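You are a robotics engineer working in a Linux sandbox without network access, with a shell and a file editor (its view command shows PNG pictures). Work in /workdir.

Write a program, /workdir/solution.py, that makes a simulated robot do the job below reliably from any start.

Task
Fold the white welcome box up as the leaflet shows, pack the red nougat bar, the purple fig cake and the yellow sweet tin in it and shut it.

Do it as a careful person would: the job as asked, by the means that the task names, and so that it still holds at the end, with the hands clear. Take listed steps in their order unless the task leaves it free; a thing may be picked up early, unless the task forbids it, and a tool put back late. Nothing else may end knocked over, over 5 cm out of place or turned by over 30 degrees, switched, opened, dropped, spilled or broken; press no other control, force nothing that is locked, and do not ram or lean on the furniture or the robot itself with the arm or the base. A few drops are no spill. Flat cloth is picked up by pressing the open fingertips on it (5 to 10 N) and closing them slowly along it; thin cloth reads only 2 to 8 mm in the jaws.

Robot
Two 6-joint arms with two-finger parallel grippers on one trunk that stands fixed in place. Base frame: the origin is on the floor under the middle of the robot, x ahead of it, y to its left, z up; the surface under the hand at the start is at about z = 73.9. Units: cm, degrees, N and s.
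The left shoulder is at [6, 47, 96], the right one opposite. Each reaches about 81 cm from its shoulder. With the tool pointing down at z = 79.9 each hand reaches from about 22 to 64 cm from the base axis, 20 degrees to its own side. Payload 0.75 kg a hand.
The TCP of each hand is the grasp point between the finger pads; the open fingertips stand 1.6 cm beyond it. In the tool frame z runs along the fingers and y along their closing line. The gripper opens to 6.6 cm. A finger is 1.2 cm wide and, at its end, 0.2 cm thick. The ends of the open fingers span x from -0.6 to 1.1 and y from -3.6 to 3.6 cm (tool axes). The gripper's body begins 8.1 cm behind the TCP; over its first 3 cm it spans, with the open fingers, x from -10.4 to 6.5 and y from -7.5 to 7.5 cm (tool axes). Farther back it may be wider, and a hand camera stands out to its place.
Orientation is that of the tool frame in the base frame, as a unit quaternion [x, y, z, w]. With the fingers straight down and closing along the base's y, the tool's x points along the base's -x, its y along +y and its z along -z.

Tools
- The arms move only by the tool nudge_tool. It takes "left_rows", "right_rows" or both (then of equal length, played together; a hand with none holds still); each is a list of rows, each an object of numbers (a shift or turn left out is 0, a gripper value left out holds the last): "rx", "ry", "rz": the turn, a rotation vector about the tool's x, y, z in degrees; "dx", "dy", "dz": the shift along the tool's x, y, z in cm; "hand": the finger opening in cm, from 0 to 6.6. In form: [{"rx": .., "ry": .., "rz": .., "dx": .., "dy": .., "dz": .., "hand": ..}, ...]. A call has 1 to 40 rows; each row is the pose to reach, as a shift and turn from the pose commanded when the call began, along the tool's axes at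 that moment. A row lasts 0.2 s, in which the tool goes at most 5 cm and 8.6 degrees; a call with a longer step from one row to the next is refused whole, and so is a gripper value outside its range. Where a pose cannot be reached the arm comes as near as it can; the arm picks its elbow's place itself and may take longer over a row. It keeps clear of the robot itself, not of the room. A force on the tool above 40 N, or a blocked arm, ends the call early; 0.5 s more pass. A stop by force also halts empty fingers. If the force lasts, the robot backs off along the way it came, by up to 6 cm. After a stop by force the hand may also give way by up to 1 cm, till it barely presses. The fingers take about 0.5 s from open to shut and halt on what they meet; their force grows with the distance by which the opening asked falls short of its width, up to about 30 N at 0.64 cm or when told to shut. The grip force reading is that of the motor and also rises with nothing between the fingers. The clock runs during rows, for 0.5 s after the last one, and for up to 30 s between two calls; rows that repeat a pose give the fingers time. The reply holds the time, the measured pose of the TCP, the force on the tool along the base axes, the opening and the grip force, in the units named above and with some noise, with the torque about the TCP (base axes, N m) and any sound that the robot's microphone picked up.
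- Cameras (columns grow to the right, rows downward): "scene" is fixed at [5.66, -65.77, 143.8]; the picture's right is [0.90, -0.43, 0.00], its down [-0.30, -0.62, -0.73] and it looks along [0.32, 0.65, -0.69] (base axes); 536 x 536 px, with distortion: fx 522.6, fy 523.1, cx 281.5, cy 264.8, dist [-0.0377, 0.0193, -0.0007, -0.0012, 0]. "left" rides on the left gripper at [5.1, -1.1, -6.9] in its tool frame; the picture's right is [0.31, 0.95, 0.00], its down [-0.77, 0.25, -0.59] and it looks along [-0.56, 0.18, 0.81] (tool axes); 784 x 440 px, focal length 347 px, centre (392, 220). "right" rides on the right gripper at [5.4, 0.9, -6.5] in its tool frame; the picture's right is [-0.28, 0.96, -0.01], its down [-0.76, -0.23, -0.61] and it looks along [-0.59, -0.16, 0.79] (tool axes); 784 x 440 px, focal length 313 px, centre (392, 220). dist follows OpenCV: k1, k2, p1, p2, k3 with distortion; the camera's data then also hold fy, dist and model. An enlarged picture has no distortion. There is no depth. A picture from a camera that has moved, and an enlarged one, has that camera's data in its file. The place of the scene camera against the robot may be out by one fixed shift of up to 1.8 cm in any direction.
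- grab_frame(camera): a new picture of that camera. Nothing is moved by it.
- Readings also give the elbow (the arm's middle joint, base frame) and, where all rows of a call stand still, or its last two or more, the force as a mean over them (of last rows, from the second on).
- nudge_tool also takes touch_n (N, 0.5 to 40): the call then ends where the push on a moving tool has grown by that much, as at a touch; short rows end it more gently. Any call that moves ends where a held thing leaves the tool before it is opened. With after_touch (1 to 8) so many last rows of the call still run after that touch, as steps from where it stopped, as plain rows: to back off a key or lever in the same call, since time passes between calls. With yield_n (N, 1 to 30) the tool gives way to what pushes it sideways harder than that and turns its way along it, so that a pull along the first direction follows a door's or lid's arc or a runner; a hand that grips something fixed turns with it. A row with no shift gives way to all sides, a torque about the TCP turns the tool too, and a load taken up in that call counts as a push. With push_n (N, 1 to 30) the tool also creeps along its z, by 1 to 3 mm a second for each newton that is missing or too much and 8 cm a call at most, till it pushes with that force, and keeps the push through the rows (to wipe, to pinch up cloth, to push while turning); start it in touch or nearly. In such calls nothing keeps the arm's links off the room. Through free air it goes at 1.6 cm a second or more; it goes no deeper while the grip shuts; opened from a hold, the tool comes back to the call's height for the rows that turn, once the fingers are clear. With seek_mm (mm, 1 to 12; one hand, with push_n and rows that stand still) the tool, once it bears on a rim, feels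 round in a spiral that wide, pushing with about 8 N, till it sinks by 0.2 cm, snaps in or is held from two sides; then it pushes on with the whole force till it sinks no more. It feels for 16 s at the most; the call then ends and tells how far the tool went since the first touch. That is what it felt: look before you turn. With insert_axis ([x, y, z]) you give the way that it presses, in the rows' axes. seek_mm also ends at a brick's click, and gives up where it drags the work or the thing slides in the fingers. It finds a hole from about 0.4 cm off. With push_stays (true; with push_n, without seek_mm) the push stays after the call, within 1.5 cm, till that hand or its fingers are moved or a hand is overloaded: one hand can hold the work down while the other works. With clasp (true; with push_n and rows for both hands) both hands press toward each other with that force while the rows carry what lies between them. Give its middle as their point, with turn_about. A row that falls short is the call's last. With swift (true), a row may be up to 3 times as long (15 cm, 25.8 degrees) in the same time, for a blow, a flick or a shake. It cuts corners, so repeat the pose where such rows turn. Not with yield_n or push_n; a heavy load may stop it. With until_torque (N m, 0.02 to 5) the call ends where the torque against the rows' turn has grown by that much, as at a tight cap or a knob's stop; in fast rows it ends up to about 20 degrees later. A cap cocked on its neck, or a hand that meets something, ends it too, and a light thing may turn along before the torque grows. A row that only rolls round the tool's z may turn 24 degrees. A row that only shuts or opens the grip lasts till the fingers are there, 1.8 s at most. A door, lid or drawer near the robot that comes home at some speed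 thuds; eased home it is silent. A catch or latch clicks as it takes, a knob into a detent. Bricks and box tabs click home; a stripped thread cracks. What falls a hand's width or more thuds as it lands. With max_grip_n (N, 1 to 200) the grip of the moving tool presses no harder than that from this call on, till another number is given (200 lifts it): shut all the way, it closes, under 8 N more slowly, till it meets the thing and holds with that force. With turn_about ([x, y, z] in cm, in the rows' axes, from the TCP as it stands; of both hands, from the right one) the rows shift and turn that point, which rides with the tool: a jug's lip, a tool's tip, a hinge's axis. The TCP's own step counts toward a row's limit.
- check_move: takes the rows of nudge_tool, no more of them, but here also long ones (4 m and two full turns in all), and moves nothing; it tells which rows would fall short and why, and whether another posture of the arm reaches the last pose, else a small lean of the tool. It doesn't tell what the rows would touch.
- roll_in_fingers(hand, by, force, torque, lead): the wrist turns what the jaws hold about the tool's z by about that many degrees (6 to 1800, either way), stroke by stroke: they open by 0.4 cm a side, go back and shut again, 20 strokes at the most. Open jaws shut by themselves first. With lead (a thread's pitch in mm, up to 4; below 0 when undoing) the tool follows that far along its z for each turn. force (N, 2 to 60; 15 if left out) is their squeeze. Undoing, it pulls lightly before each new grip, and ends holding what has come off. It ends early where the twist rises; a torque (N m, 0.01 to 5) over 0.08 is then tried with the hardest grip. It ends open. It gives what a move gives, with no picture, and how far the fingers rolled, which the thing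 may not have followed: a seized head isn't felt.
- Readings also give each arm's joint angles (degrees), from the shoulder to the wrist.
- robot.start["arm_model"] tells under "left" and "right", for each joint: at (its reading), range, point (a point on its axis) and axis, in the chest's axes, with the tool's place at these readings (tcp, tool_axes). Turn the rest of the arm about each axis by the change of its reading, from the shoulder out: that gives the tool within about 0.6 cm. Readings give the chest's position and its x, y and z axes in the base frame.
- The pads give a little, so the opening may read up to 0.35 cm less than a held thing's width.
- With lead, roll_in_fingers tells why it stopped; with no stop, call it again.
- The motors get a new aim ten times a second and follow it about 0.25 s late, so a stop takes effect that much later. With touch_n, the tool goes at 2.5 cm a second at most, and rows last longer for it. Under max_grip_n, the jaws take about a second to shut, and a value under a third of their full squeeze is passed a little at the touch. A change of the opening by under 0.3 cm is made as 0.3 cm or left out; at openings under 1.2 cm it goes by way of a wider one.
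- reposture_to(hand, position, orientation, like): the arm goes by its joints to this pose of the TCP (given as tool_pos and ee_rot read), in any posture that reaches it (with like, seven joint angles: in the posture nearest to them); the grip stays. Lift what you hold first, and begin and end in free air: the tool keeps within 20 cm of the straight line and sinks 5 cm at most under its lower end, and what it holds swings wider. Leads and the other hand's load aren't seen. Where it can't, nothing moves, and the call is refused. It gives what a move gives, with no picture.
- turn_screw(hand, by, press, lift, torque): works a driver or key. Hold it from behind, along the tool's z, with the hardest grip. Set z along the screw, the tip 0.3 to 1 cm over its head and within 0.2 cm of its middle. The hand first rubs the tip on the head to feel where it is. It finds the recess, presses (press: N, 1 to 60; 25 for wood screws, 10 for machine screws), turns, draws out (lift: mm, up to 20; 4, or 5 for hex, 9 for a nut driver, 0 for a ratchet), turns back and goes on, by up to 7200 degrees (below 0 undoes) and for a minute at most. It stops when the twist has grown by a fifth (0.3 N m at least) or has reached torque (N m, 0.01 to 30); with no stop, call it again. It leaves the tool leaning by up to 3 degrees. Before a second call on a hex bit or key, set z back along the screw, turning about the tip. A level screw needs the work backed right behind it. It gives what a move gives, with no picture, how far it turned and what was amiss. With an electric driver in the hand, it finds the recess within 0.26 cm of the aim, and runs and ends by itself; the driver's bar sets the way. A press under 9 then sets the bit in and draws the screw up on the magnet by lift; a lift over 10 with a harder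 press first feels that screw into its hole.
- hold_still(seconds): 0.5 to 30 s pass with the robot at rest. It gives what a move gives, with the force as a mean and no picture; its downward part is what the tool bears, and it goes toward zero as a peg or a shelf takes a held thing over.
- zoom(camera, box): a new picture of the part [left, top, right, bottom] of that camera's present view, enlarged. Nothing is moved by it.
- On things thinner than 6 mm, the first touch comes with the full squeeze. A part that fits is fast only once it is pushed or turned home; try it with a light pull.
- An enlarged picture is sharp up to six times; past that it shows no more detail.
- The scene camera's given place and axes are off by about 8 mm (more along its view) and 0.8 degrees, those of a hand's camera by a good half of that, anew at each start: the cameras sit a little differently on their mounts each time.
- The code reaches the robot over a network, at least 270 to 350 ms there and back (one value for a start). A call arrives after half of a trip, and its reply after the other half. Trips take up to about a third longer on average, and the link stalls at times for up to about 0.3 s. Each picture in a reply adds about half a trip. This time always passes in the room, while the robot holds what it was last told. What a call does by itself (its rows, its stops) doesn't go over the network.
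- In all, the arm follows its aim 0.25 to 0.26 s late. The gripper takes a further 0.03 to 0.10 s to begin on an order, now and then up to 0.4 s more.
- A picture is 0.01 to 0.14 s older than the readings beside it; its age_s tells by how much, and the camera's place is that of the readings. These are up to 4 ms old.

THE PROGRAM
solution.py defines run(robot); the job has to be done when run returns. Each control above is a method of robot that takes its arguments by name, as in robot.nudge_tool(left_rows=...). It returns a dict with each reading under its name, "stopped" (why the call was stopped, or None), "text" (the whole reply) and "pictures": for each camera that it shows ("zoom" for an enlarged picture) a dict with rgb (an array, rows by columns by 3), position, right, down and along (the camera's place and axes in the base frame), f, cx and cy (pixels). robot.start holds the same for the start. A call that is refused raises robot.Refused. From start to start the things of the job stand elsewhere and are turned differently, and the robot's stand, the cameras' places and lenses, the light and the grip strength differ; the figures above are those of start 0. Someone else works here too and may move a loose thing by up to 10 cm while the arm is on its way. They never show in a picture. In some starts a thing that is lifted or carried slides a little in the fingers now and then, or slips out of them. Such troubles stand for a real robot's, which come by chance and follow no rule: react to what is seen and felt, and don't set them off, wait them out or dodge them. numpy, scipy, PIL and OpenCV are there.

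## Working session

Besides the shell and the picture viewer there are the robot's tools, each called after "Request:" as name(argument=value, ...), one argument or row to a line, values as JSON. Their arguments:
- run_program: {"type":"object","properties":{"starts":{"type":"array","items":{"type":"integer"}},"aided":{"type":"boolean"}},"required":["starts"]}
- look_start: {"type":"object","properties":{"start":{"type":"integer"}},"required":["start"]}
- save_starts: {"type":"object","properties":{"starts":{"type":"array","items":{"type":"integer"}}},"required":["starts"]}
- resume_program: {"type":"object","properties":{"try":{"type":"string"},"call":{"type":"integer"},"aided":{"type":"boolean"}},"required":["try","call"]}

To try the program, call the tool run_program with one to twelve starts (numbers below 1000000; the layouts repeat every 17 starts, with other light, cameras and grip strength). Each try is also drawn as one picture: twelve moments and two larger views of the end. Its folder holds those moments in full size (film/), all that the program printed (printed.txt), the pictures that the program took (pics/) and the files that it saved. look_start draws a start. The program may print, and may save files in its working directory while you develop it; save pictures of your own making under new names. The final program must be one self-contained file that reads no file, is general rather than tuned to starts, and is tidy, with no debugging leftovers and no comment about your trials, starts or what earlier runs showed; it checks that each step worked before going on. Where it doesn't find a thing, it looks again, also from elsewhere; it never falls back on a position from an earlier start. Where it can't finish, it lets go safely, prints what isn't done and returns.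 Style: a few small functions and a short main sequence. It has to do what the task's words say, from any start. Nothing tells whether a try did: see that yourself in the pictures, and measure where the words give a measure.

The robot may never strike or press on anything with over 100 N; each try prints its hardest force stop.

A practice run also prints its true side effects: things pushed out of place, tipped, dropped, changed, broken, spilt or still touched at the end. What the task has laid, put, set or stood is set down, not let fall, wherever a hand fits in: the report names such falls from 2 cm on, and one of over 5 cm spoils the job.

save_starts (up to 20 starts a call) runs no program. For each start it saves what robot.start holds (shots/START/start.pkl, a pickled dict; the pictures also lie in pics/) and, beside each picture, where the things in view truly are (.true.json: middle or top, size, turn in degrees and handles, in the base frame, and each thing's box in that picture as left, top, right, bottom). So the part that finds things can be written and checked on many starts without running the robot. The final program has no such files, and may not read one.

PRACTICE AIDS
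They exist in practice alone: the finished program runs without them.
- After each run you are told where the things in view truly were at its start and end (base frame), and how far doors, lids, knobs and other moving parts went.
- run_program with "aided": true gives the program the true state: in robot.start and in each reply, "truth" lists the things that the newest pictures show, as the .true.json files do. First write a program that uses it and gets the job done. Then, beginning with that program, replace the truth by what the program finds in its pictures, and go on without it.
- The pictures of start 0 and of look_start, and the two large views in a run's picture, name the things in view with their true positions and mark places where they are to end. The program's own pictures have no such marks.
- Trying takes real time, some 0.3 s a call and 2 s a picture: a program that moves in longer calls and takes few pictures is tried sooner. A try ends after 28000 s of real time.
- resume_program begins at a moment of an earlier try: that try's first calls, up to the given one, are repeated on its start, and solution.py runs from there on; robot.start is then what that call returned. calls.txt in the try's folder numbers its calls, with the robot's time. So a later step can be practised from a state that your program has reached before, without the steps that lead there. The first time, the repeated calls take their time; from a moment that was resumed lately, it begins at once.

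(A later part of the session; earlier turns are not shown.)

```bash
cd /workdir && wc -l src/*.py && cat src/a_geom.py src/b_arm.py
```

```text
   89 src/a_geom.py
  248 src/b_arm.py
  112 src/c_box.py
  135 src/d_see.py
  146 src/e_track.py
  417 src/f_fold.py
  134 src/g_sweets.py
  124 src/h_main.py
 1405 total
"""Fold the welcome box, pack the three sweets and shut it.  Units: cm, degrees, N."""
import re
from contextlib import suppress
from itertools import product

import cv2
import numpy as np
from scipy.optimize import least_squares
from scipy.spatial.transform import Rotation

HANDS = ('left', 'right')
UP = np.array([0, 0, 1.])
inv, norm = np.linalg.inv, np.linalg.norm


class Failed(Exception):
    """A step could not be done."""


class Stopped(Failed):
    """A move was cut short."""


# ---------------------------------------------------------------- geometry

def pose(R=np.eye(3), p=(0, 0, 0)):
    T = np.eye(4)
    T[:3, :3], T[:3, 3] = R, p
    return T


def rot(x=0., y=0., z=0.):
    """Rotation matrix of a rotation vector."""
    return cv2.Rodrigues(np.radians([x, y, z]).astype(float))[0]


def rotvec(R):
    return np.degrees(Rotation.from_matrix(R[:3, :3]).as_rotvec())


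def twist(x):
    """Pose of a rotation vector and a shift."""
    return pose(rot(*x[:3]), x[3:6])


def unit(v):
    return np.asarray(v, float) / norm(v)


def sin(a):
    return np.sin(np.radians(a))


def cos(a):
    return np.cos(np.radians(a))


def atan2(y, x):
    return np.degrees(np.arctan2(y, x))


def acos(x):
    return np.degrees(np.arccos(np.clip(x, -1, 1)))


def wrap(a, period=360):
    return (a + period / 2) % period - period / 2


def apply(T, points):
    return np.asarray(points, float) @ T[:3, :3].T + T[:3, 3]


def shifted(T, by):
    return pose(T[:3, :3], T[:3, 3] + by)


def blend(A, B, t):
    turn = rotvec(A[:3, :3].T @ B[:3, :3])
    return pose(A[:3, :3] @ rot(*t * turn), A[:3, 3] + t * (B[:3, 3] - A[:3, 3]))


def aim(along, camera):
    """Tool orientation with the fingers along one direction and the camera toward another."""
    z = unit(along)
    x = unit(np.asarray(camera) - z * np.dot(camera, z))
    return np.c_[x, np.cross(z, x), z]


# ---------------------------------------------------------------- arms

UPPER_ARM, FOREARM, WRIST_TO_TCP = np.array([5.955, 0, 30]), 30., 19.974
LINK_TO_TOOL = np.array([[0, 0, 1.], [0, 1, 0], [-1, 0, 0]])
TIP = np.array([0.25, 0, 1.6])                  # middle of the fingertips in the tool frame
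OPEN = 6.6
COMPLIANCE = np.array([1.0, 0.2, 0.22, 0.7, 1.3, 4.])       # degrees per N m, joint by joint


def chain(q):
    """Joint axes, points on them and the tool pose, all relative to the shoulder."""
    upper = rot(z=q[0]) @ rot(y=q[1])
    fore = upper @ rot(y=q[2] - 90) @ rot(x=q[3])
    hand = fore @ rot(y=q[4]) @ rot(x=q[5])
    elbow = upper @ UPPER_ARM
    wrist = elbow + FOREARM * fore[:, 0]
    axes = np.array([UP, upper[:, 1], upper[:, 1], fore[:, 0], fore[:, 1], hand[:, 0]])
    points = np.array([0 * UP, 0 * UP, elbow, wrist, wrist, wrist])
    return axes, points, pose(hand @ LINK_TO_TOOL, wrist + WRIST_TO_TCP * hand[:, 0])


def other_wrist(q):
    """The joint angles that give the same pose with the wrist bent the other way."""
    return np.r_[q[:3], wrap(q[3] + 180), -q[4], wrap(q[5] + 180)]


def solve_joints(T, near=np.zeros(6)):
    """Elbow-up joint angles for a tool pose relative to the shoulder."""
    w = T[:3, 3] - WRIST_TO_TCP * T[:3, 2]
    a, b, d = norm(UPPER_ARM), FOREARM, norm(w)
    crank = atan2(UPPER_ARM[0], UPPER_ARM[2])
    waist = atan2(w[1], w[0])
    shoulder = acos(w[2] / d) - acos((a * a + d * d - b * b) / (2 * a * d)) - crank
    elbow = 180 - acos((a * a + b * b - d * d) / (2 * a * b)) + crank
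    M = (rot(z=waist) @ rot(y=shoulder + elbow - 90)).T @ T[:3, :3] @ LINK_TO_TOOL.T
    q = np.array([waist, shoulder, elbow, atan2(M[1, 0], -M[2, 0]), acos(M[0, 0]), atan2(M[0, 1], M[0, 2])])
    return q if abs(wrap(q[3] - near[3])) <= 90 else other_wrist(q)


def servo_offsets(q, push):
    """What to add to an aim against weight and a wanted push, and the joints' dead bands."""
    axes, points, tool = chain(q)
    elbow, wrist = points[2], points[3]

    def torque(at, force, joints):
        return np.sum(np.cross(at - points, force) * axes, 1) * (np.arange(6) < joints) / 100

    weight = (torque(0.68 * elbow, -7.75 * UP, 2) + torque(0.38 * elbow + 0.62 * wrist, -7.15 * UP, 3)
              + torque(wrist + tool[:3, :3] @ [-1, 0, 8.5], -8.35 * UP, 6))
    load = torque(apply(tool, TIP), push, 6)
    sag = weight * [0, 0.139, 0.135, 0.5, 0.4, 0]
    band = np.array([0.03, 0.105 * abs(weight[1] - load[1]), 0.36, 0.15, 0.15, 0.05])
    return COMPLIANCE * load - sag, band


class Key:
    """A key frame of a hand: fingertip pose, opening, force to press with, cm per row and, if set, the joints."""

    def __init__(self, T, grip=None, push=(0, 0, 0), speed=None, q=None):
        self.T, self.grip, self.push, self.speed, self.q = T, grip, np.asarray(push, float), speed, q


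class Arm:
    """One arm: its readings, its calibration and the pose last commanded."""

    def __init__(self, name, start):
        model = start['arm_model'][name]
        self.name = name
        self.shoulder = np.round(np.add(start['chest position'], model['point'][1]), 1)
        self.limits = np.delete(model['range'], 2, 0)
        self.errors = np.zeros(15)              # joint zeros, shoulder shift, tool turn and shift
        self.tip = TIP.copy()
        self.read(start)
        self.mount = inv(self.tool) @ camera_pose(start['pictures'][name])
        self.command, self.direction = self.tool, np.zeros(6)
        self.goal, self.grip, self.push = self.q, self.width, np.zeros(3)

    def read(self, reply):
        self.tool = pose(Rotation.from_quat(reply[self.name + '_ee_rot']).as_matrix(),
                         reply[self.name + '_tool_pos'])
        roll = reply[self.name + '_joint angles'][4] * (-1 if self.name == 'left' else 1)      # the left reads mirrored
        self.q = solve_joints(shifted(self.tool, -self.shoulder), [0, 0, 0, roll])
        self.width = reply[self.name + '_grip_width']

    def true_tool(self, q, errors=None):
        e = self.errors if errors is None else errors
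        return shifted(chain(q + e[:6])[2] @ twist(e[9:]), self.shoulder + e[6:9])

    def tip_pose(self, q=None):
        return self.true_tool(self.q if q is None else q) @ pose(p=self.tip)

    def camera(self):
        return self.true_tool(self.q) @ self.mount

    @property
    def target(self):
        return self.tip_pose(self.goal)

    def joints_for(self, T, near=np.zeros(6)):
        e = self.errors
        tool = shifted(T @ pose(p=-self.tip) @ inv(twist(e[9:])), -self.shoulder - e[6:9])
        return solve_joints(tool, near) - e[:6]

    def room(self, q):
        """How far the joints are from their limits and the arm from being stretched out."""
        return min((q - self.limits[:, 0]).min(), (self.limits[:, 1] - q).min(), q[2] - 14)

    def posture_for(self, poses):
        """The joint angles at the first pose from which the arm follows the others best, and the room left."""
        def room(q):
            least = 12 if q[4] > 0 else 7        # a wrist bent downward is preferred
            for T in poses:
                q = self.joints_for(T, q)
                least = min(least, self.room(q) + np.sign(q[4]) / 10)
            return least

        q = self.joints_for(poses[0])
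        return max(((k, room(k)) for k in (q, other_wrist(q))), key=lambda option: option[1])

    def reaches(self, *poses):
        return self.posture_for(poses)[1] > 4

    def way(self, state, key, n):
        """n rows of (joints, push, opening) from such a state to a key frame."""
        (q, push, grip), start, rows = state, self.tip_pose(state[0]), []
        for t in np.arange(1, n + 1) / n:
            T = blend(start, key.T, t)
            if key.q is None:
                q = self.joints_for(T, q)
            else:
                q = self.slide_to(state[0] + t * (key.q - state[0]), T[:3, 3])
            rows.append((q, push + t * (key.push - push), grip if key.grip is None else grip + t * (key.grip - grip)))
        return rows

    def slide_to(self, q, point):
        """Bring the fingertips to a point with the wrist held stiff."""
        for _ in range(4):
            axes, points, tool = chain(q)
            J = np.radians(np.cross(axes[:3], tool[:3, 3] - points[:3])).T
            q = q + np.r_[np.linalg.solve(J.T @ J + 1e-3 * np.eye(3), J.T @ (point - self.tip_pose(q)[:3, 3])), 0, 0, 0]
        return q

    def rows_needed(self, state, key, speed):
        probe = [state[0]] + [q for q, _, _ in self.way(state, key, 4)]
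        steps = [(inv(self.tip_pose(a)) @ self.tip_pose(b), abs(b - a).max()) for a, b in zip(probe, probe[1:])]
        return int(0.99 + 4 * max(max(norm(D[:3, 3]) / speed, norm(rotvec(D)) / min(7, 2 + 3 * speed), turn / 12, 0.1)
                                  for D, turn in steps))

    def aim_at(self, q, push, trim=0):
        """The pose to command so that the soft joints come to rest at q."""
        self.direction = np.clip(self.direction + (q - self.goal) / 0.1, -1, 1)
        self.goal, self.push = q, push
        offset, band = servo_offsets(q, push)
        return shifted(chain(q + offset + band * self.direction + trim)[2], self.shoulder)


class Rig:
    """Both arms and the cameras."""

    def __init__(self, robot):
        self.robot, self.clicks, self.carrying = robot, 0, False
        self.arms = {h: Arm(h, robot.start) for h in HANDS}
        for arm in self.arms.values():
            self.anchor(arm, arm.tool)

    def read(self, reply):
        self.reply = reply  # DEV
        self.clicks += ''.join(re.findall('heard.*', reply['text'])).count('click')
        for arm in self.arms.values():
            arm.read(reply)

    def anchor(self, arm, T):
        """Command a pose outright, so that later shifts count from a known one."""
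        try:
            self.read(self.robot.reposture_to(hand=arm.name, position=T[:3, 3].tolist(),
                                              orientation=Rotation.from_matrix(T[:3, :3]).as_quat().tolist()))
            arm.command, arm.anchored = T, True
        except self.robot.Refused:
            arm.command, arm.anchored = arm.tool, False

    def view(self, hand):
        arm, picture = self.arms[hand], self.robot.grab_frame(camera=hand)['pictures'][hand]
        arm.q = solve_joints(shifted(camera_pose(picture) @ inv(arm.mount), -arm.shoulder), arm.q)
        keep(hand, picture, arm.camera())  # DEV
        return View(picture, arm.camera())

    def move(self, speed=2., rest=1, options={}, **keys):
        """Take the fingertips through key frames in straight lines, the hands in step."""
        keys = {h: [k if isinstance(k, Key) else Key(k) for k in (ks if isinstance(ks, list) else [ks])]
                for h, ks in keys.items()}
        plan = {h: [(self.arms[h].goal, self.arms[h].push, self.arms[h].grip)] for h in keys}
        for i in range(max(map(len, keys.values()))):
            now = {h: ks[min(i, len(ks) - 1)] for h, ks in keys.items()}
            n = max(self.arms[h].rows_needed(plan[h][-1], key, key.speed or speed) for h, key in now.items())
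            for h, key in now.items():
                plan[h] += self.arms[h].way(plan[h][-1], key, n)
        for h in keys:
            if min(self.arms[h].room(q) for q, _, _ in plan[h][1:]) < 1.5:
                raise Stopped(f'the {h} arm cannot reach a pose')
        self.send({h: [(self.arms[h].aim_at(q, push), grip) for q, push, grip in rows[1:] + rows[-1:] * rest]
                   for h, rows in plan.items()}, options)

    def travel(self, hand, poses, grip, height):
        """Go up to a height, across and down to the first of some poses, in a posture that suits them all."""
        arm = self.arms[hand]
        start, end = (shifted(T, max(height - T[2, 3], 0) * UP) for T in (arm.target, poses[0]))
        q = arm.posture_for([end, blend(end, poses[0], 0.5), *poses])[0]
        self.move(**{hand: [start, Key(end, grip, speed=4, q=q), poses[0]]})

    def send(self, rows, options={}):
        """Play rows of (commanded pose, opening)."""
        hands, played, last = list(rows), [], [self.arms[h].command for h in rows]
        for row in zip(*rows.values()):
            steps = [inv(A) @ B for A, (B, _) in zip(last, row)]
            n = 1 + int(max(max(norm(D[:3, 3]) / 4.9, norm(rotvec(D)) / 7.8) for D in steps))
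            played += [[(blend(A, B, (i + 1) / n), grip) for A, (B, grip) in zip(last, row)] for i in range(n)]
            last = [T for T, _ in row]
        while played:
            played = played[self.play(hands, played[:40], options):]

    def play(self, hands, rows, options):
        """One call with as many of the rows as fit into it; returns how many of them are done."""
        arms, call = [self.arms[h] for h in hands], {h + '_rows': [] for h in hands}
        for row in rows:
            steps = [inv(arm.command) @ T for arm, (T, _) in zip(arms, row)]
            if max(norm(rotvec(D)) for D in steps) > 80:
                break
            for h, D, (_, grip) in zip(hands, steps, row):
                values = map(float, [*D[:3, 3], *rotvec(D), np.clip(grip, 0, OPEN)])
                call[h + '_rows'].append(dict(zip(('dx', 'dy', 'dz', 'rx', 'ry', 'rz', 'hand'), values)))
        reply = self.robot.nudge_tool(**call, **options)
        self.read(reply)
        reason = reply['stopped']
        if reason and (self.carrying or 'left the tool' not in reason):
            for arm in self.arms.values():
                self.anchor(arm, arm.aim_at(arm.q, np.zeros(3)))
            raise Stopped(reason)
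        done = int(re.search(r'row (\d+)', reason)[1]) if reason else len(call[hands[0] + '_rows'])
        for arm, (T, grip) in zip(arms, rows[done - 1]):
            arm.command, arm.grip = T, grip
            if any(key.startswith(arm.name + ' hand out of reach') for key in reply):
                log('   !! out of reach', arm.name, [v for k, v in reply.items() if 'out of reach' in k])  # DEV
                self.anchor(arm, arm.aim_at(arm.q, np.zeros(3)))
            elif reason or not arm.anchored:
                self.anchor(arm, T)
        return done
```

```bash
cd /workdir && cat src/c_box.py src/f_fold.py
```

```text
# ---------------------------------------------------------------- the box
# Box frame: origin in the middle of the floor's card, y toward the front wall, z up.
# A name that ends in + or - tells on which side of x = 0 the panel lies.

HALF = 0.15                                     # half the thickness of the card


def cutting_pattern():
    """For each panel of the flat blank: its parent, a point on its crease, the crease's axis, its outline."""
    def both(half):
        return half + [(-x, y) for x, y in half[::-1]]

    panels = {
        'floor': (None, None, None, both([(8.15, -8.65), (8.15, 8.65)])),
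        'front': ('floor', (0, 8.65), (1, 0), both([(8.17, 8.65), (8.32, 9.2), (8.32, 13.76)])),
        'top': ('front', (0, 13.76), (1, 0), both([(7.9, 13.76), (7.86, 14.45)])),
        'inner': ('top', (0, 14.45), (1, 0), both([(7.86, 14.45), (7.55, 19.23), (6.2, 19.23), (6.03, 19.54),
                                                   (2.92, 19.54), (2.76, 19.23)])),
        'back': ('floor', (0, -8.65), (-1, 0), both([(8.2, -13.75), (8.2, -8.65)])),
        'lid': ('back', (0, -13.75), (-1, 0), both([(7.87, -30.05), (7.87, -13.75)])),
        'flap': ('lid', (0, -30.05), (-1, 0), both([(6.13, -34.32), (7.31, -30.05)]))}
    outlines = {
        'side': [(8.15, -8.33), (13.3, -8.33), (13.3, 8.33), (8.15, 8.33)],
        'front ear': [(13.1, 8.33), (13.1, 12.3), (12.1, 14.29), (8.52, 14.29), (8.52, 8.33)],
        'back ear': [(8.53, -8.33), (8.53, -13.99), (12.12, -13.99), (13.12, -11.98), (13.12, -8.33)],
        'wing': [(7.68, -29.3), (7.91, -29.27), (12.11, -27.62), (12.11, -18.94), (11.33, -17.29),
                 (10.44, -16.01), (9.52, -15.02), (8.65, -14.43), (7.68, -14.29)]}
    for s, n in ((1, '+'), (-1, '-')):
        creases = {'side': ('floor', (s * 8.15, 0), (0, -s)), 'front ear': ('side' + n, (0, 8.33), (1, 0)),
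                   'back ear': ('side' + n, (0, -8.33), (-1, 0)), 'wing': ('lid', (s * 7.68, 0), (0, -s))}
        for name, outline in outlines.items():
            panels[name + n] = (*creases[name], [(s * x, y) for x, y in outline][::s])
    return panels


PANELS = cutting_pattern()
NAMES = list(PANELS)
SLOTS = [[(x - 1.84, 7.82), (x - 1.84, 8.29), (x + 1.84, 8.29), (x + 1.84, 7.82)] for x in (-4.5, 4.5)]


def panel_frames(folds):
    """The poses that take each panel from the flat blank to its place, given the creases' angles."""
    frames = {'floor': np.eye(4)}
    for name, (parent, point, axis, _) in list(PANELS.items())[1:]:
        R, p = rot(*folds.get(name, 0) * np.array(axis)), np.array([*point, 0.])
        frames[name] = frames[parent] @ pose(R, p - R @ p)
    return np.array([frames[name] for name in NAMES])


def within_outline(outline, points):
    A = np.array(outline)
    B, x, y = np.roll(A, -1, 0), points[:, :1], points[:, 1:2]
    slope = (B[:, 0] - A[:, 0]) / (B[:, 1] - A[:, 1] + 1e-12)
    return (((A[:, 1] > y) != (B[:, 1] > y)) & (x < A[:, 0] + slope * (y - A[:, 1]))).sum(1) % 2 == 1


def cut_edges(spacing=0.3):
    """Points on the cut edges of both faces: their panels, places, tangents and outward normals."""
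    found = []
    loops = [(i, PANELS[name][3]) for i, name in enumerate(NAMES)] + [(0, slot) for slot in SLOTS]
    for panel, loop in loops:
        for a, b in zip(np.array(loop), np.roll(loop, -1, 0)):
            n, (tx, ty) = round(norm(b - a) / spacing), unit(b - a)
            points = a + np.outer((np.arange(n) + 0.5) / max(n, 1), b - a)
            if loop not in SLOTS:
                beyond = points + 0.08 * np.array([ty, -tx])
                points = points[~np.any([within_outline(p[3], beyond) for p in PANELS.values()], 0)]
            found += [(panel, *p, z, tx, ty, 0, ty, -tx, 0) for p in points for z in (HALF, -HALF)]
    found = np.array(found)
    return found[:, 0].astype(int), found[:, 1:4], found[:, 4:7], found[:, 7:]


EDGE_PANEL, EDGE_POINT, EDGE_TANGENT, EDGE_NORMAL = cut_edges()


def edge_points(frames, which=slice(None), offset=0):
    F = frames[EDGE_PANEL[which]]
    return np.einsum('nij,nj->ni', F[:, :3, :3], EDGE_POINT[which] + offset) + F[:, :3, 3]


def edges_in_sight(frames, eye):
    """Indices of the edge points that face the eye and that no other panel hides."""
    points = edge_points(frames)
    facing = np.sum(frames[EDGE_PANEL, :3, 2] * (eye - points), 1) * np.sign(EDGE_POINT[:, 2])
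    seen = facing > 0.1 * norm(eye - points, axis=1)
    for i, name in enumerate(NAMES):
        p, e = apply(inv(frames[i]), points), apply(inv(frames[i]), eye)
        for z in (HALF, -HALF):
            t = (z - p[:, 2]) / (e[2] - p[:, 2] + 1e-9)
            k = np.flatnonzero(seen & (t > 0.002) & (t < 1) & (EDGE_PANEL != i))
            seen[k[within_outline(PANELS[name][3], p[k] + t[k, None] * (e - p[k]))]] = False
    return np.flatnonzero(seen)


class Box:
    """Where the box is believed to be and how far its creases are folded."""

    def __init__(self, T):
        self.T, self.folds = T, dict.fromkeys(NAMES[1:], 0.)

    def level(self, z):
        return self.T[2, 3] + z

    def panel(self, name, folds={}):
        return self.T @ panel_frames({**self.folds, **folds})[NAMES.index(name)]

    def crease(self, name, along, folds={}):
        """A frame on a panel's crease, x pointing along the panel as it lay flat."""
        parent, point, (x, y), _ = PANELS[name]
        return self.panel(parent, folds) @ pose(rot(z=atan2(x, -y)), [*(point + along * np.abs([x, y])), 0])


# ---------------------------------------------------------------- handling the box

OWN_SIDE = {'left': 1, 'right': -1}


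def withdraw(rig, box, hand, away=20, height=17):
    """Take a hand up and back to where its camera overlooks the box."""
    side = OWN_SIDE[hand]
    T = pose(aim(-UP, [0, side, 0]), [33, side * max(side * box.T[1, 3] + away, 3), box.level(height)])
    rig.travel(hand, [T], OPEN, box.level(8))


def look(rig, box, hands, loose={}):
    """Bring the box up to date from the cameras of some hands, if need be from other places."""
    for place in ((20, 17), (16, 25), (28, 22)):
        for hand in hands:
            withdraw(rig, box, hand, *place)
        views = [rig.view(hand) for hand in hands]
        if track(box, views, loose):
            return views
    raise Failed('the box cannot be made out')


def let_go(rig):
    """Ease the fingers open and draw both hands back."""
    for hand, arm in rig.arms.items():
        T, arm.grip = arm.tip_pose(), arm.width
        keys = [Key(T @ pose(p=[0, 0, -back]), min(arm.width + wider, OPEN), speed=back / 2)
                for back, wider in ((0.4, 0.5), (1.2, 2), (7, 2))]
        with suppress(Stopped):
            rig.move(options={'max_grip_n': 200}, **{hand: keys})


def repeat(rig, stroke, check, tries, what):
    """Do a stroke until the check after it passes."""
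    for _ in range(tries):
        try:
            stroke()
        except Stopped:
            log('   !! STOPPED', traceback.format_exc().split('in stroke')[-1][:150], repr(sys.exc_info()[1])[:90])  # DEV
            let_go(rig)
        if check():
            return
    raise Failed(what)


def pin(rig, box, hand, at, lean=0.):
    """Hold the box down with the open fingertips, the hand leaning toward its shoulder."""
    side = OWN_SIDE[hand]
    T = box.T @ pose(aim([0, -side * lean, -1], [0, side, 0]), [*at, HALF + 0.5 * lean])
    rig.travel(hand, [shifted(T, UP), T], OPEN, box.level(9))
    rig.move(speed=0.4, **{hand: [Key(T, push=-force * UP) for force in (0, 4, 14)]})
    return T


def feel_card(rig, box, hand):
    """Press on the card to learn how far the fingertips truly stand out."""
    arm, T = rig.arms[hand], pin(rig, box, hand, (0, 10 * OWN_SIDE[hand]))
    for _ in range(3):
        log('~feel', hand, round(arm.tip_pose()[2, 3] - T[2, 3], 2))  # DEV
        arm.tip[2] += arm.tip_pose()[2, 3] - T[2, 3]
        rig.move(speed=0.4, **{hand: Key(T, push=-14 * UP)})
    rig.move(speed=0.5, **{hand: [T, shifted(T, UP)]})


def place(rig, box, x, y):
    """Slide the box under two fingertips until it lies square at a place."""
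    arm, goal = rig.arms['right'], pose(p=[x, y, box.level(0)])
    for _ in range(4):
        if abs(box.T[0, 3] - x) < 1 and abs(box.T[1, 3] - y) < 2 and norm(rotvec(box.T)) < 4:
            return
        start = pin(rig, box, 'right', (0, -4))
        end = goal @ inv(box.T) @ start
        rig.move(speed=1, right=Key(end, push=4.5 * unit((end - start)[:3, 3]) - 14 * UP))
        rig.move(right=[arm.tip_pose(), shifted(arm.tip_pose(), UP)])
        log('~drag', x, y)  # DEV
        look(rig, box, ['right'])


def take_side(rig, box, hand, along, lean, z):
    """Grip the near side from above, which also sets it upright."""
    side = OWN_SIDE[hand]
    T = box.T @ pose(aim([0, -lean * side, -1], [0, -side, 0]), [-8.15, along, z])
    rig.travel(hand, [shifted(T, -0.7 * box.T[:3, 0])], 4, box.level(9))
    rig.move(speed=0.3, rest=3, **{hand: Key(T, 0)})
    return T


def leave_side(rig, box, hand, back=6):
    T = shifted(rig.arms[hand].tip_pose(), -0.7 * box.T[:3, 0])
    rig.move(**{hand: [Key(T, 4, speed=0.4), T @ pose(p=[0, 0, -back])]})


def take_front(rig, box, x, y):
    """Grip the front wall with the left hand and slide the box to a place; returns the hand's key for a tipped box."""
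    grip, goal = pose(aim([0.25, 0, -1], [-1, 0, 0]), [0, -0.5, 1.9]), pose(p=[x, y, box.level(0)])

    def held(tip, T=goal):
        return Key(T @ pose(rot(x=-tip), [0, 8.8, -HALF]) @ grip, 0, -4 * UP)

    first = held(0, box.T).T
    rig.travel('left', [first, held(0).T, held(15).T], 4, box.level(9))
    rig.move(speed=1, left=[Key(first, 0)] * 5 + [held(0)])
    box.T = goal
    return held


def leave_front(rig):
    T = rig.arms['left'].tip_pose()
    rig.move(left=[Key(T, 3)] * 3 + [shifted(T, 6 * UP)])


# ---------------------------------------------------------------- folding

def pinch(C, R, tilt, back, width, grip, force, z=HALF):
    """Key frame of a hand with one fingertip behind a crease and the other toward the panel's edge."""
    turned = rot(y=-tilt) @ R
    finger = [-back, 0, z + 0.5 * abs(R[2, 0]) + 0.15 * sin(tilt)]
    return Key(C @ pose(turned, finger + np.sign(turned[0, 1]) * turned[:, 1] * width / 2), grip, -force * UP)


def prise(rig, box, name, along, length, facing, press=16, lean=0., held=None):
    """Bend a low panel up: one finger presses behind the crease, the other takes the edge, and the hand rolls.

    If the left hand holds the box, it first tips it, so that the edge comes to lie well up the finger."""
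    arm, C, R = rig.arms['right'], box.crease(name, along), aim([0, lean, -1], [0, facing, 0])
    reach, top = length * cos(22 if held else box.folds[name]), 52
    back = min(OPEN - reach - 0.5, 0.9)

    def key(tilt, grip, force, z=HALF):
        return pinch(C, R, tilt, back + 0.8 * bool(held), grip or back + reach - 0.3 * (tilt / 50) ** 2, grip, force, z)

    if held:
        ready = pinch(C, R, -20, 5.7 - length, OPEN, OPEN, 0, 2.6)
        rig.travel('right', [ready.T] + [key(tilt, 0, 0).T for tilt in (0, top / 2, top)], OPEN, box.level(8))
        rig.move(speed=1, left=held(11))
        rig.move(speed=0.4, rest=2, right=key(-20, length + 0.8, 0, 2.1))
        rig.move(speed=0.3, right=[key(-1.5, back + reach, force) for force in (2, 5, press)],
                 left=[held(tip) for tip in (7, 3, 0)])
    else:
        wide = min(back + reach + 0.7, OPEN)
        rig.travel('right', [key(tilt, wide, 0, 1).T for tilt in (0, top / 2, top)], wide, box.level(8))
        rig.move(speed=0.3, right=[key(-1.5, wide, force) for force in (0, 5, press)])
    miss = (inv(C) @ (arm.tip_pose() - arm.target))[:3, 3]; peek(rig, 'right')  # DEV
    rig.move(rest=0, options={'max_grip_n': press / 2},
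             right=[key(tilt, 0, press) for tilt in [-1.5] * 7 + [*np.linspace(0, top, 9)[1:]]])
    log('prise', name, miss, 'w', arm.width, rig.reply['right_grip_force'], peek(rig, 'right', name))  # DEV
    arm.grip = arm.width + 0.35
    rig.move(speed=1, options={'max_grip_n': 200}, right=[key(top, 0, 0, z).T for z in (HALF, 0.6, 1)]
             + [key(top - 15, OPEN, 0, 1.3), key(0, OPEN, 0, 2)])


def overfold(rig, box, name, along, length, facing, top, roll=45):
    """Fold a raised panel far past upright: one fingertip holds the card down behind it while the hand rolls and shuts."""
    C, R, low = box.crease(name, along), aim(-UP, [0, facing, 0]), box.folds[name]
    back = min(OPEN - length * cos(low) - 0.6, 4.1 if roll > 40 else 5.7)

    def key(a, force, z=HALF):
        if a < 90 + roll:
            tilt = np.interp(a, [low, max(low + 15, 85), 90 + roll], [0, min(7 * back, 0.7 * roll), roll])
            width = length * sin(90 + tilt - a) + back * cos(tilt)
        else:
            x, y = back + back * sin(roll) * cos(a), back * sin(roll) * sin(a)
            tilt, width = atan2(y, x), np.hypot(x, y)
        return pinch(C, R, tilt, back, min(width, OPEN), min(width, OPEN) - sin(a) * force / 100, force, z)

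    rig.travel('right', [key(a, 0, 1).T for a in (0, 100, 135)], OPEN, box.level(8))
    rig.move(speed=0.3, right=[key(0, force) for force in (0, 5, 15)])
    rig.move(speed=0.5, rest=3, right=[key(a, 10 + a / 15) for a in np.linspace(low, top, 12)])
    log('over', name, top, peek(rig, 'right', name), rig.arms['right'].width, rig.reply['right_contact_force'])  # DEV
    rig.move(speed=0.5, right=[key(a, a / 15) for a in np.linspace(top, top / 2, 9)] + [key(0, 0, 1)])


def fold_side(rig, box, sign):
    """Prise a side up, first by its back ear, and overfold it until it stands."""
    side, ear = (name + ('+' if sign > 0 else '-') for name in ('side', 'back ear'))

    def stroke():
        if box.folds[side] > 30:
            place(rig, box, 35.6 - 1.4 * sign, -15.5)
            overfold(rig, box, side, 4.5, 5.15, -sign, 135 if box.folds[side] < 55 else 150)
            return
        place(rig, box, 35.5 - 2 * sign, -14)
        if box.folds[side] > 11:
            prise(rig, box, side, -6, 5.15, -sign)
        elif box.folds[ear] > 14:
            prise(rig, box, side, -9.8, 5, -sign)
        else:
            prise(rig, box, ear, sign * 10.9, 5.66, sign, 14, 0.25 * sign)

    def stands():
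        look(rig, box, ['right'], {side: (0, 95), ear: (-3, 50)})
        return box.folds[side] > 73

    repeat(rig, stroke, stands, 14, 'a side does not stand up')


def fold_sides(rig, box):
    for sign in (1, -1):
        fold_side(rig, box, sign)


def tuck_ear(rig, box, hand, name):
    """Take an ear round its crease with one finger, the other behind the side, and nip the two together."""
    side = PANELS[name][0]
    C = box.crease(name, np.sign(PANELS[side][1][0]) * 11.4, {side: 86})

    def key(a, away=0):
        middle, down = rot(y=-a / 2) @ UP, [-0.27, -np.sign(C[2, 1]), 0]
        reach = 3.2 * sin(a / 2) - 1.2 - 0.15 * cos(a / 2) - away
        return Key(C @ pose(aim(down, -middle), reach * middle), 6.4 * cos(a / 2) + 0.2)

    rig.travel(hand, [key(-15, 1).T] + [key(a).T for a in (0, 60, 120, 180)], OPEN, box.level(9))
    rig.move(speed=1, rest=3, **{hand: [key(a) for a in np.linspace(-15, 164, 12)]})
    log('tuck', name, peek(rig, hand, name), rig.arms[hand].width, rig.reply[hand + '_grip_force'])  # DEV
    rig.move(speed=1.5, **{hand: [key(a) for a in np.linspace(164, 60, 6)] + [shifted(key(60, 0.5).T, 4 * UP)]})


def fold_ear(rig, box, name, x, y):
    """One hand pins the blank while the other tucks an ear in."""
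    hand, helper, at, lean = ('left', 'right', -17, 0.2) if 'front' in name else ('right', 'left', 13, 0.3)

    def stroke():
        place(rig, box, x, y)
        pin(rig, box, helper, (0, at), lean)
        tuck_ear(rig, box, hand, name)

    def tucked():
        look(rig, box, [helper, hand], {name: (0, 120)})
        return box.folds[name] > 78

    repeat(rig, stroke, tucked, 4, 'an ear does not stay in')


def fold_ears(rig, box):
    for name, x, y in (('back ear-', 37, -13), ('front ear-', 37, -13), ('back ear+', 33.5, -9), ('front ear+', 33.5, -9)):
        fold_ear(rig, box, name, x, y)


def reach_under_front(rig, box):
    """One hand lifts the box by a side, so that a finger of the other gets under the front wall and raises it."""
    hold = box.T @ pose(aim([0, 0.25, -1], [0, -1, 0]), [-8.4, -1, 2])
    C, R = box.crease('front', -4), rot(y=45) @ aim(-UP, [0, 1, 0])

    def under(a, radius=8.8):
        return C @ pose(R, rot(y=-a) @ [radius, 0, 0])

    rig.travel('left', [under(2.5, 13), under(3), under(95)], 0, box.level(9))
    rig.travel('right', [hold], 4, box.level(9))
    rig.move(speed=1, right=[Key(hold, 0)] * 4 + [shifted(hold, 4.5 * UP)])
    rig.move(speed=1, left=[under(3, 9.7), under(15, 9), under(25)], right=[shifted(hold, 4.5 * UP)] * 2 + [hold])
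    rig.move(left=[under(a) for a in (35, 50, 65, 80, 80, 80, 65, 45, 25)] + [under(25, 13), under(45, 15)])
    rig.move(right=[Key(hold, 4)] * 3)


def roll_front(rig, box):
    """One finger takes the inner wall over the ears and down, while the other backs the front wall."""
    def key(front, over, tilt, along=17.6, force=0):
        panel = inv(box.T) @ box.panel('inner', {'front': front, 'top': over / 2, 'inner': over / 2})
        tip = apply(panel, [1, along, -0.2])
        width = max((9 - tip[1]) / cos(tilt), 0)
        R = aim([0, -sin(tilt), -cos(tilt)], [-1, 0, 0])
        return Key(box.T @ pose(R, tip + width / 2 * np.array([0, cos(tilt), -sin(tilt)])), width,
                   force * (box.T @ panel)[:3, 2])

    def astride(y, z, grip, force=0):
        return Key(box.T @ pose(aim(-UP, [-1, 0, 0]), [1, y, z]), grip, -force * UP)

    low = box.folds['front'] - 15
    up = [key(a, 0, 35) for a in np.linspace(low, 90, 5)] + [key(90, a, 35, force=3) for a in range(15, 106, 10)]
    down = [key(90, a, min(35, 0.6 * (176 - a)), force=(176 - a) / 25) for a in range(116, 177, 10)]
    take_side(rig, box, 'right', -2, 0.3, 2)
    rig.travel('left', [key(low - 5, 0, 35, along=21).T] + [k.T for k in (up + down)[::4]], 0, box.level(12))
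    rig.move(speed=1, left=up)
    log('roll', peek(rig, 'left', *ROLLED))  # DEV
    rig.move(speed=1, left=down)
    log('roll', peek(rig, 'left', *ROLLED), rig.arms['left'].width)  # DEV
    rig.move(speed=0.4, left=[astride(7.8, 2, 2.5)] * 3 + [astride(7.8, 0.8, 2.5)] * 2 + [astride(8.2, 0.9, 0.3)] * 6)
    rig.move(speed=0.4, left=[astride(8.2, 0.7, 0.5, force) for force in np.linspace(6, 20, 12)])
    log('roll', peek(rig, 'left', *ROLLED), rig.arms['left'].width)  # DEV
    rig.move(rest=2, left=[astride(8.2, 0.8, 0.5), astride(8, 1, 3), astride(8, 8, 3)])
    leave_side(rig, box, 'right')


def press_tabs(rig, box):
    T = box.T @ pose(aim(-UP, [0, 1, 0]), [0, 8.2, 5.3])
    rig.travel('left', [shifted(T, UP), T], OPEN, box.level(9))
    rig.move(speed=0.3, rest=3, left=[Key(T, push=-force * UP) for force in range(0, 25, 3)])
    log('press', peek(rig, 'left', *ROLLED), rig.reply['left_contact_force'])  # DEV
    rig.move(speed=1, left=[T, shifted(T, 2 * UP)])


ROLLED = dict.fromkeys(['front', 'top', 'inner', 'side+', 'side-', 'front ear+', 'front ear-'], 90)


def fold_front(rig, box):
    """Raise the front wall, roll the inner wall over the ears and press its tabs into their slots."""
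    clicks = rig.clicks

    def stroke():
        if box.folds['front'] < 22:
            place(rig, box, 35, -11)
            reach_under_front(rig, box)
        elif box.folds['front'] < 80:
            place(rig, box, 35, -7)
            roll_front(rig, box)
        else:
            press_tabs(rig, box)

    def locked():
        views = look(rig, box, HANDS, {'front': (0, 90)})
        sprung = [{'front': a, 'top': b / 3, 'inner': b, 'side+': 77, 'side-': 77}
                  for a in range(0, 70, 4) for b in range(0, 91, 15)]
        box.folds.update(likeliest(box, views, sprung + [ROLLED]))
        log('front', [round(box.folds[n]) for n in ROLLED], rig.clicks - clicks)  # DEV
        return box.folds['front'] > 80 and rig.clicks > clicks

    repeat(rig, stroke, locked, 8, 'the front wall does not lock')


def crease_lid_panel(rig, box, name, x, along, length, facing, tops, wanted):
    """Fold a wing or the flap in while the lid lies on the table and the left hand holds the box."""
    def stroke():
        held = take_front(rig, box, x, -5)
        look(rig, box, ['right'])
        if box.folds[name] < 29:
            prise(rig, box, name, along, length, facing, held=held)
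            look(rig, box, ['right'], {name: (0, 60)})
        for top in tops:
            if 29 <= box.folds[name] < min(top / 2 - 8, wanted):
                overfold(rig, box, name, along, length, facing, top, 45 if top < 150 else 33)
                look(rig, box, ['right'], {name: (0, 110)})
        leave_front(rig)

    def folded():
        look(rig, box, HANDS, {name: (0, 110)})
        return box.folds[name] >= wanted

    repeat(rig, stroke, folded, 5, 'the wings and the flap are not all folded in')


def crease_lid(rig, box):
    crease_lid_panel(rig, box, 'wing+', 32, -23, 4.43, -1, (140, 176), 80)
    crease_lid_panel(rig, box, 'wing-', 40.5, -23, 4.43, 1, (140, 176), 80)
    crease_lid_panel(rig, box, 'flap', 36, 0, 4.27, -1, (115,), 46)


def behind_lid(box, a, beyond=0.):
    """Key frame of the right hand with its fingertips on the outside of the lid, which has been turned by an angle."""
    back, along = min(0.72 * a, 90), np.interp(a, [70, 125], [13, 10.5]) + beyond
    point = apply(box.panel('lid', {'back': back, 'lid': a - back}), [0, -13.75 - along, -0.5])
    return Key(pose(box.T[:3, :3] @ aim([0, np.interp(a, [50, 100], [1, 1.6]), -1], UP), point), OPEN)


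def raise_lid(rig, box):
    """Tip the box sideways so that the right hand gets under the lid, and bend the back wall and the lid up."""
    def stroke():
        take_front(rig, box, 37, -1)
        leave_front(rig)
        look(rig, box, HANDS)
        T, edge = take_side(rig, box, 'left', -1, 0.65, 0.9), box.T @ pose(p=[8.3, 0, 0])
        tipped = edge @ pose(rot(y=20)) @ inv(edge) @ T
        rig.travel('right', [behind_lid(box, 4, 8).T] + [behind_lid(box, a).T for a in (5, 60, 115)], OPEN, box.level(8))
        rig.move(speed=1, left=tipped)
        rig.move(speed=1, right=[behind_lid(box, 4, 2), behind_lid(box, 16)],
                 left=[tipped, Key(shifted(T, -0.4 * UP), 0, -15 * UP)])
        rig.move(right=[behind_lid(box, a) for a in range(25, 116, 15)])
        log('lid up', peek(rig, 'left', 'back', 'lid'))  # DEV
        rig.move(right=[behind_lid(box, a) for a in range(100, 24, -15)] + [behind_lid(box, 25, 12)])
        leave_side(rig, box, 'left')

    def raised():
        look(rig, box, ['left'], {'back': (0, 60)})
        return box.folds['back'] > 20

    repeat(rig, stroke, raised, 3, 'the back wall and the lid are not raised')


def over_flap(box, lid, flap, down=0., inward=0.):
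    """Key frame of the left hand with one fingertip on the lid and the other on its flap."""
    folds = {'back': 90, 'lid': lid, 'flap': flap}
    a, b = apply(box.panel('lid', folds), [0, -26.7, -HALF]), apply(box.panel('flap', folds), [0, -33.25, -HALF])
    x, y = box.T[:3, 0], box.T[:3, 1]
    return Key(pose(aim(np.cross(b - a, x), -x), (a + b) / 2), norm(b - a) - inward / 15, -down * UP - inward * y)


def tuck_flap(rig, box):
    """The right hand backs the box while the left bends the flap in behind the front wall and presses the lid down."""
    backing = box.T @ pose(aim([0, 0.85, -1], UP), [0, -9.4, 3.6])
    on_top = box.T @ pose(aim([0, 0.08, -1], [-1, 0, 0]), [0, 6.8, 5.5])
    steps = ((69, 60, 3, 0), (69, 75, 3, 2), (70, 90, 3, 3), (71, 107, 3, 3), (78, 107, 4, 3))
    rig.travel('left', [over_flap(box, *a).T for a in ((60, 45), (69, 45), (78, 105), (90, 40))], OPEN, box.level(15))
    rig.move(speed=0.4, left=over_flap(box, 69, 48, 3))
    rig.move(right=[shifted(rig.arms['right'].target, [0, -2, 1.5]), shifted(backing, [0, -2, 4]),
                    shifted(backing, [0, -1.5, 0]), Key(backing, speed=0.5)])
    log('backed', peek(rig, 'left', 'back', 'lid', 'flap', 'wing+', 'wing-'))  # DEV
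    rig.move(speed=0.6, left=[over_flap(box, *step) for step in steps],
             right=[Key(backing, push=0.7 * step[3] * box.T[:3, 1]) for step in steps])
    log('tucked', peek(rig, 'left', 'back', 'lid', 'flap', 'wing+', 'wing-'))  # DEV
    rig.move(speed=0.5, right=backing,
             left=[over_flap(box, 79, 80, 4), over_flap(box, 83, 45, 6), Key(on_top, 5.4, -8 * UP), Key(on_top, 5.4, -14 * UP)])
    log('pressed', peek(rig, 'left', 'back', 'lid', 'flap', 'wing+', 'wing-'))  # DEV
    rig.move(speed=0.5, left=[on_top, shifted(on_top, 4 * UP)], right=shifted(backing, [0, -2, 2]))


def shut_lid(rig, box):
    look(rig, box, ['left'], {'back': (15, 60)})
    take_side(rig, box, 'left', 3, 0.85, 2.9)
    rig.travel('right', [behind_lid(box, 25, 8).T] + [behind_lid(box, a).T for a in (25, 60, 100, 160)], OPEN, box.level(8))
    rig.move(right=[behind_lid(box, a) for a in range(25, 131, 15)])
    leave_side(rig, box, 'left', 12)
    rig.move(speed=1, right=[behind_lid(box, a) for a in (140, 150, 158)])
    log('leaning', peek(rig, 'left', 'back', 'lid', 'flap', 'wing+', 'wing-'))  # DEV
    box.folds.update(back=90, lid=64)
    tuck_flap(rig, box)
    box.folds = dict.fromkeys(box.folds, 90)
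    look(rig, box, HANDS)
```

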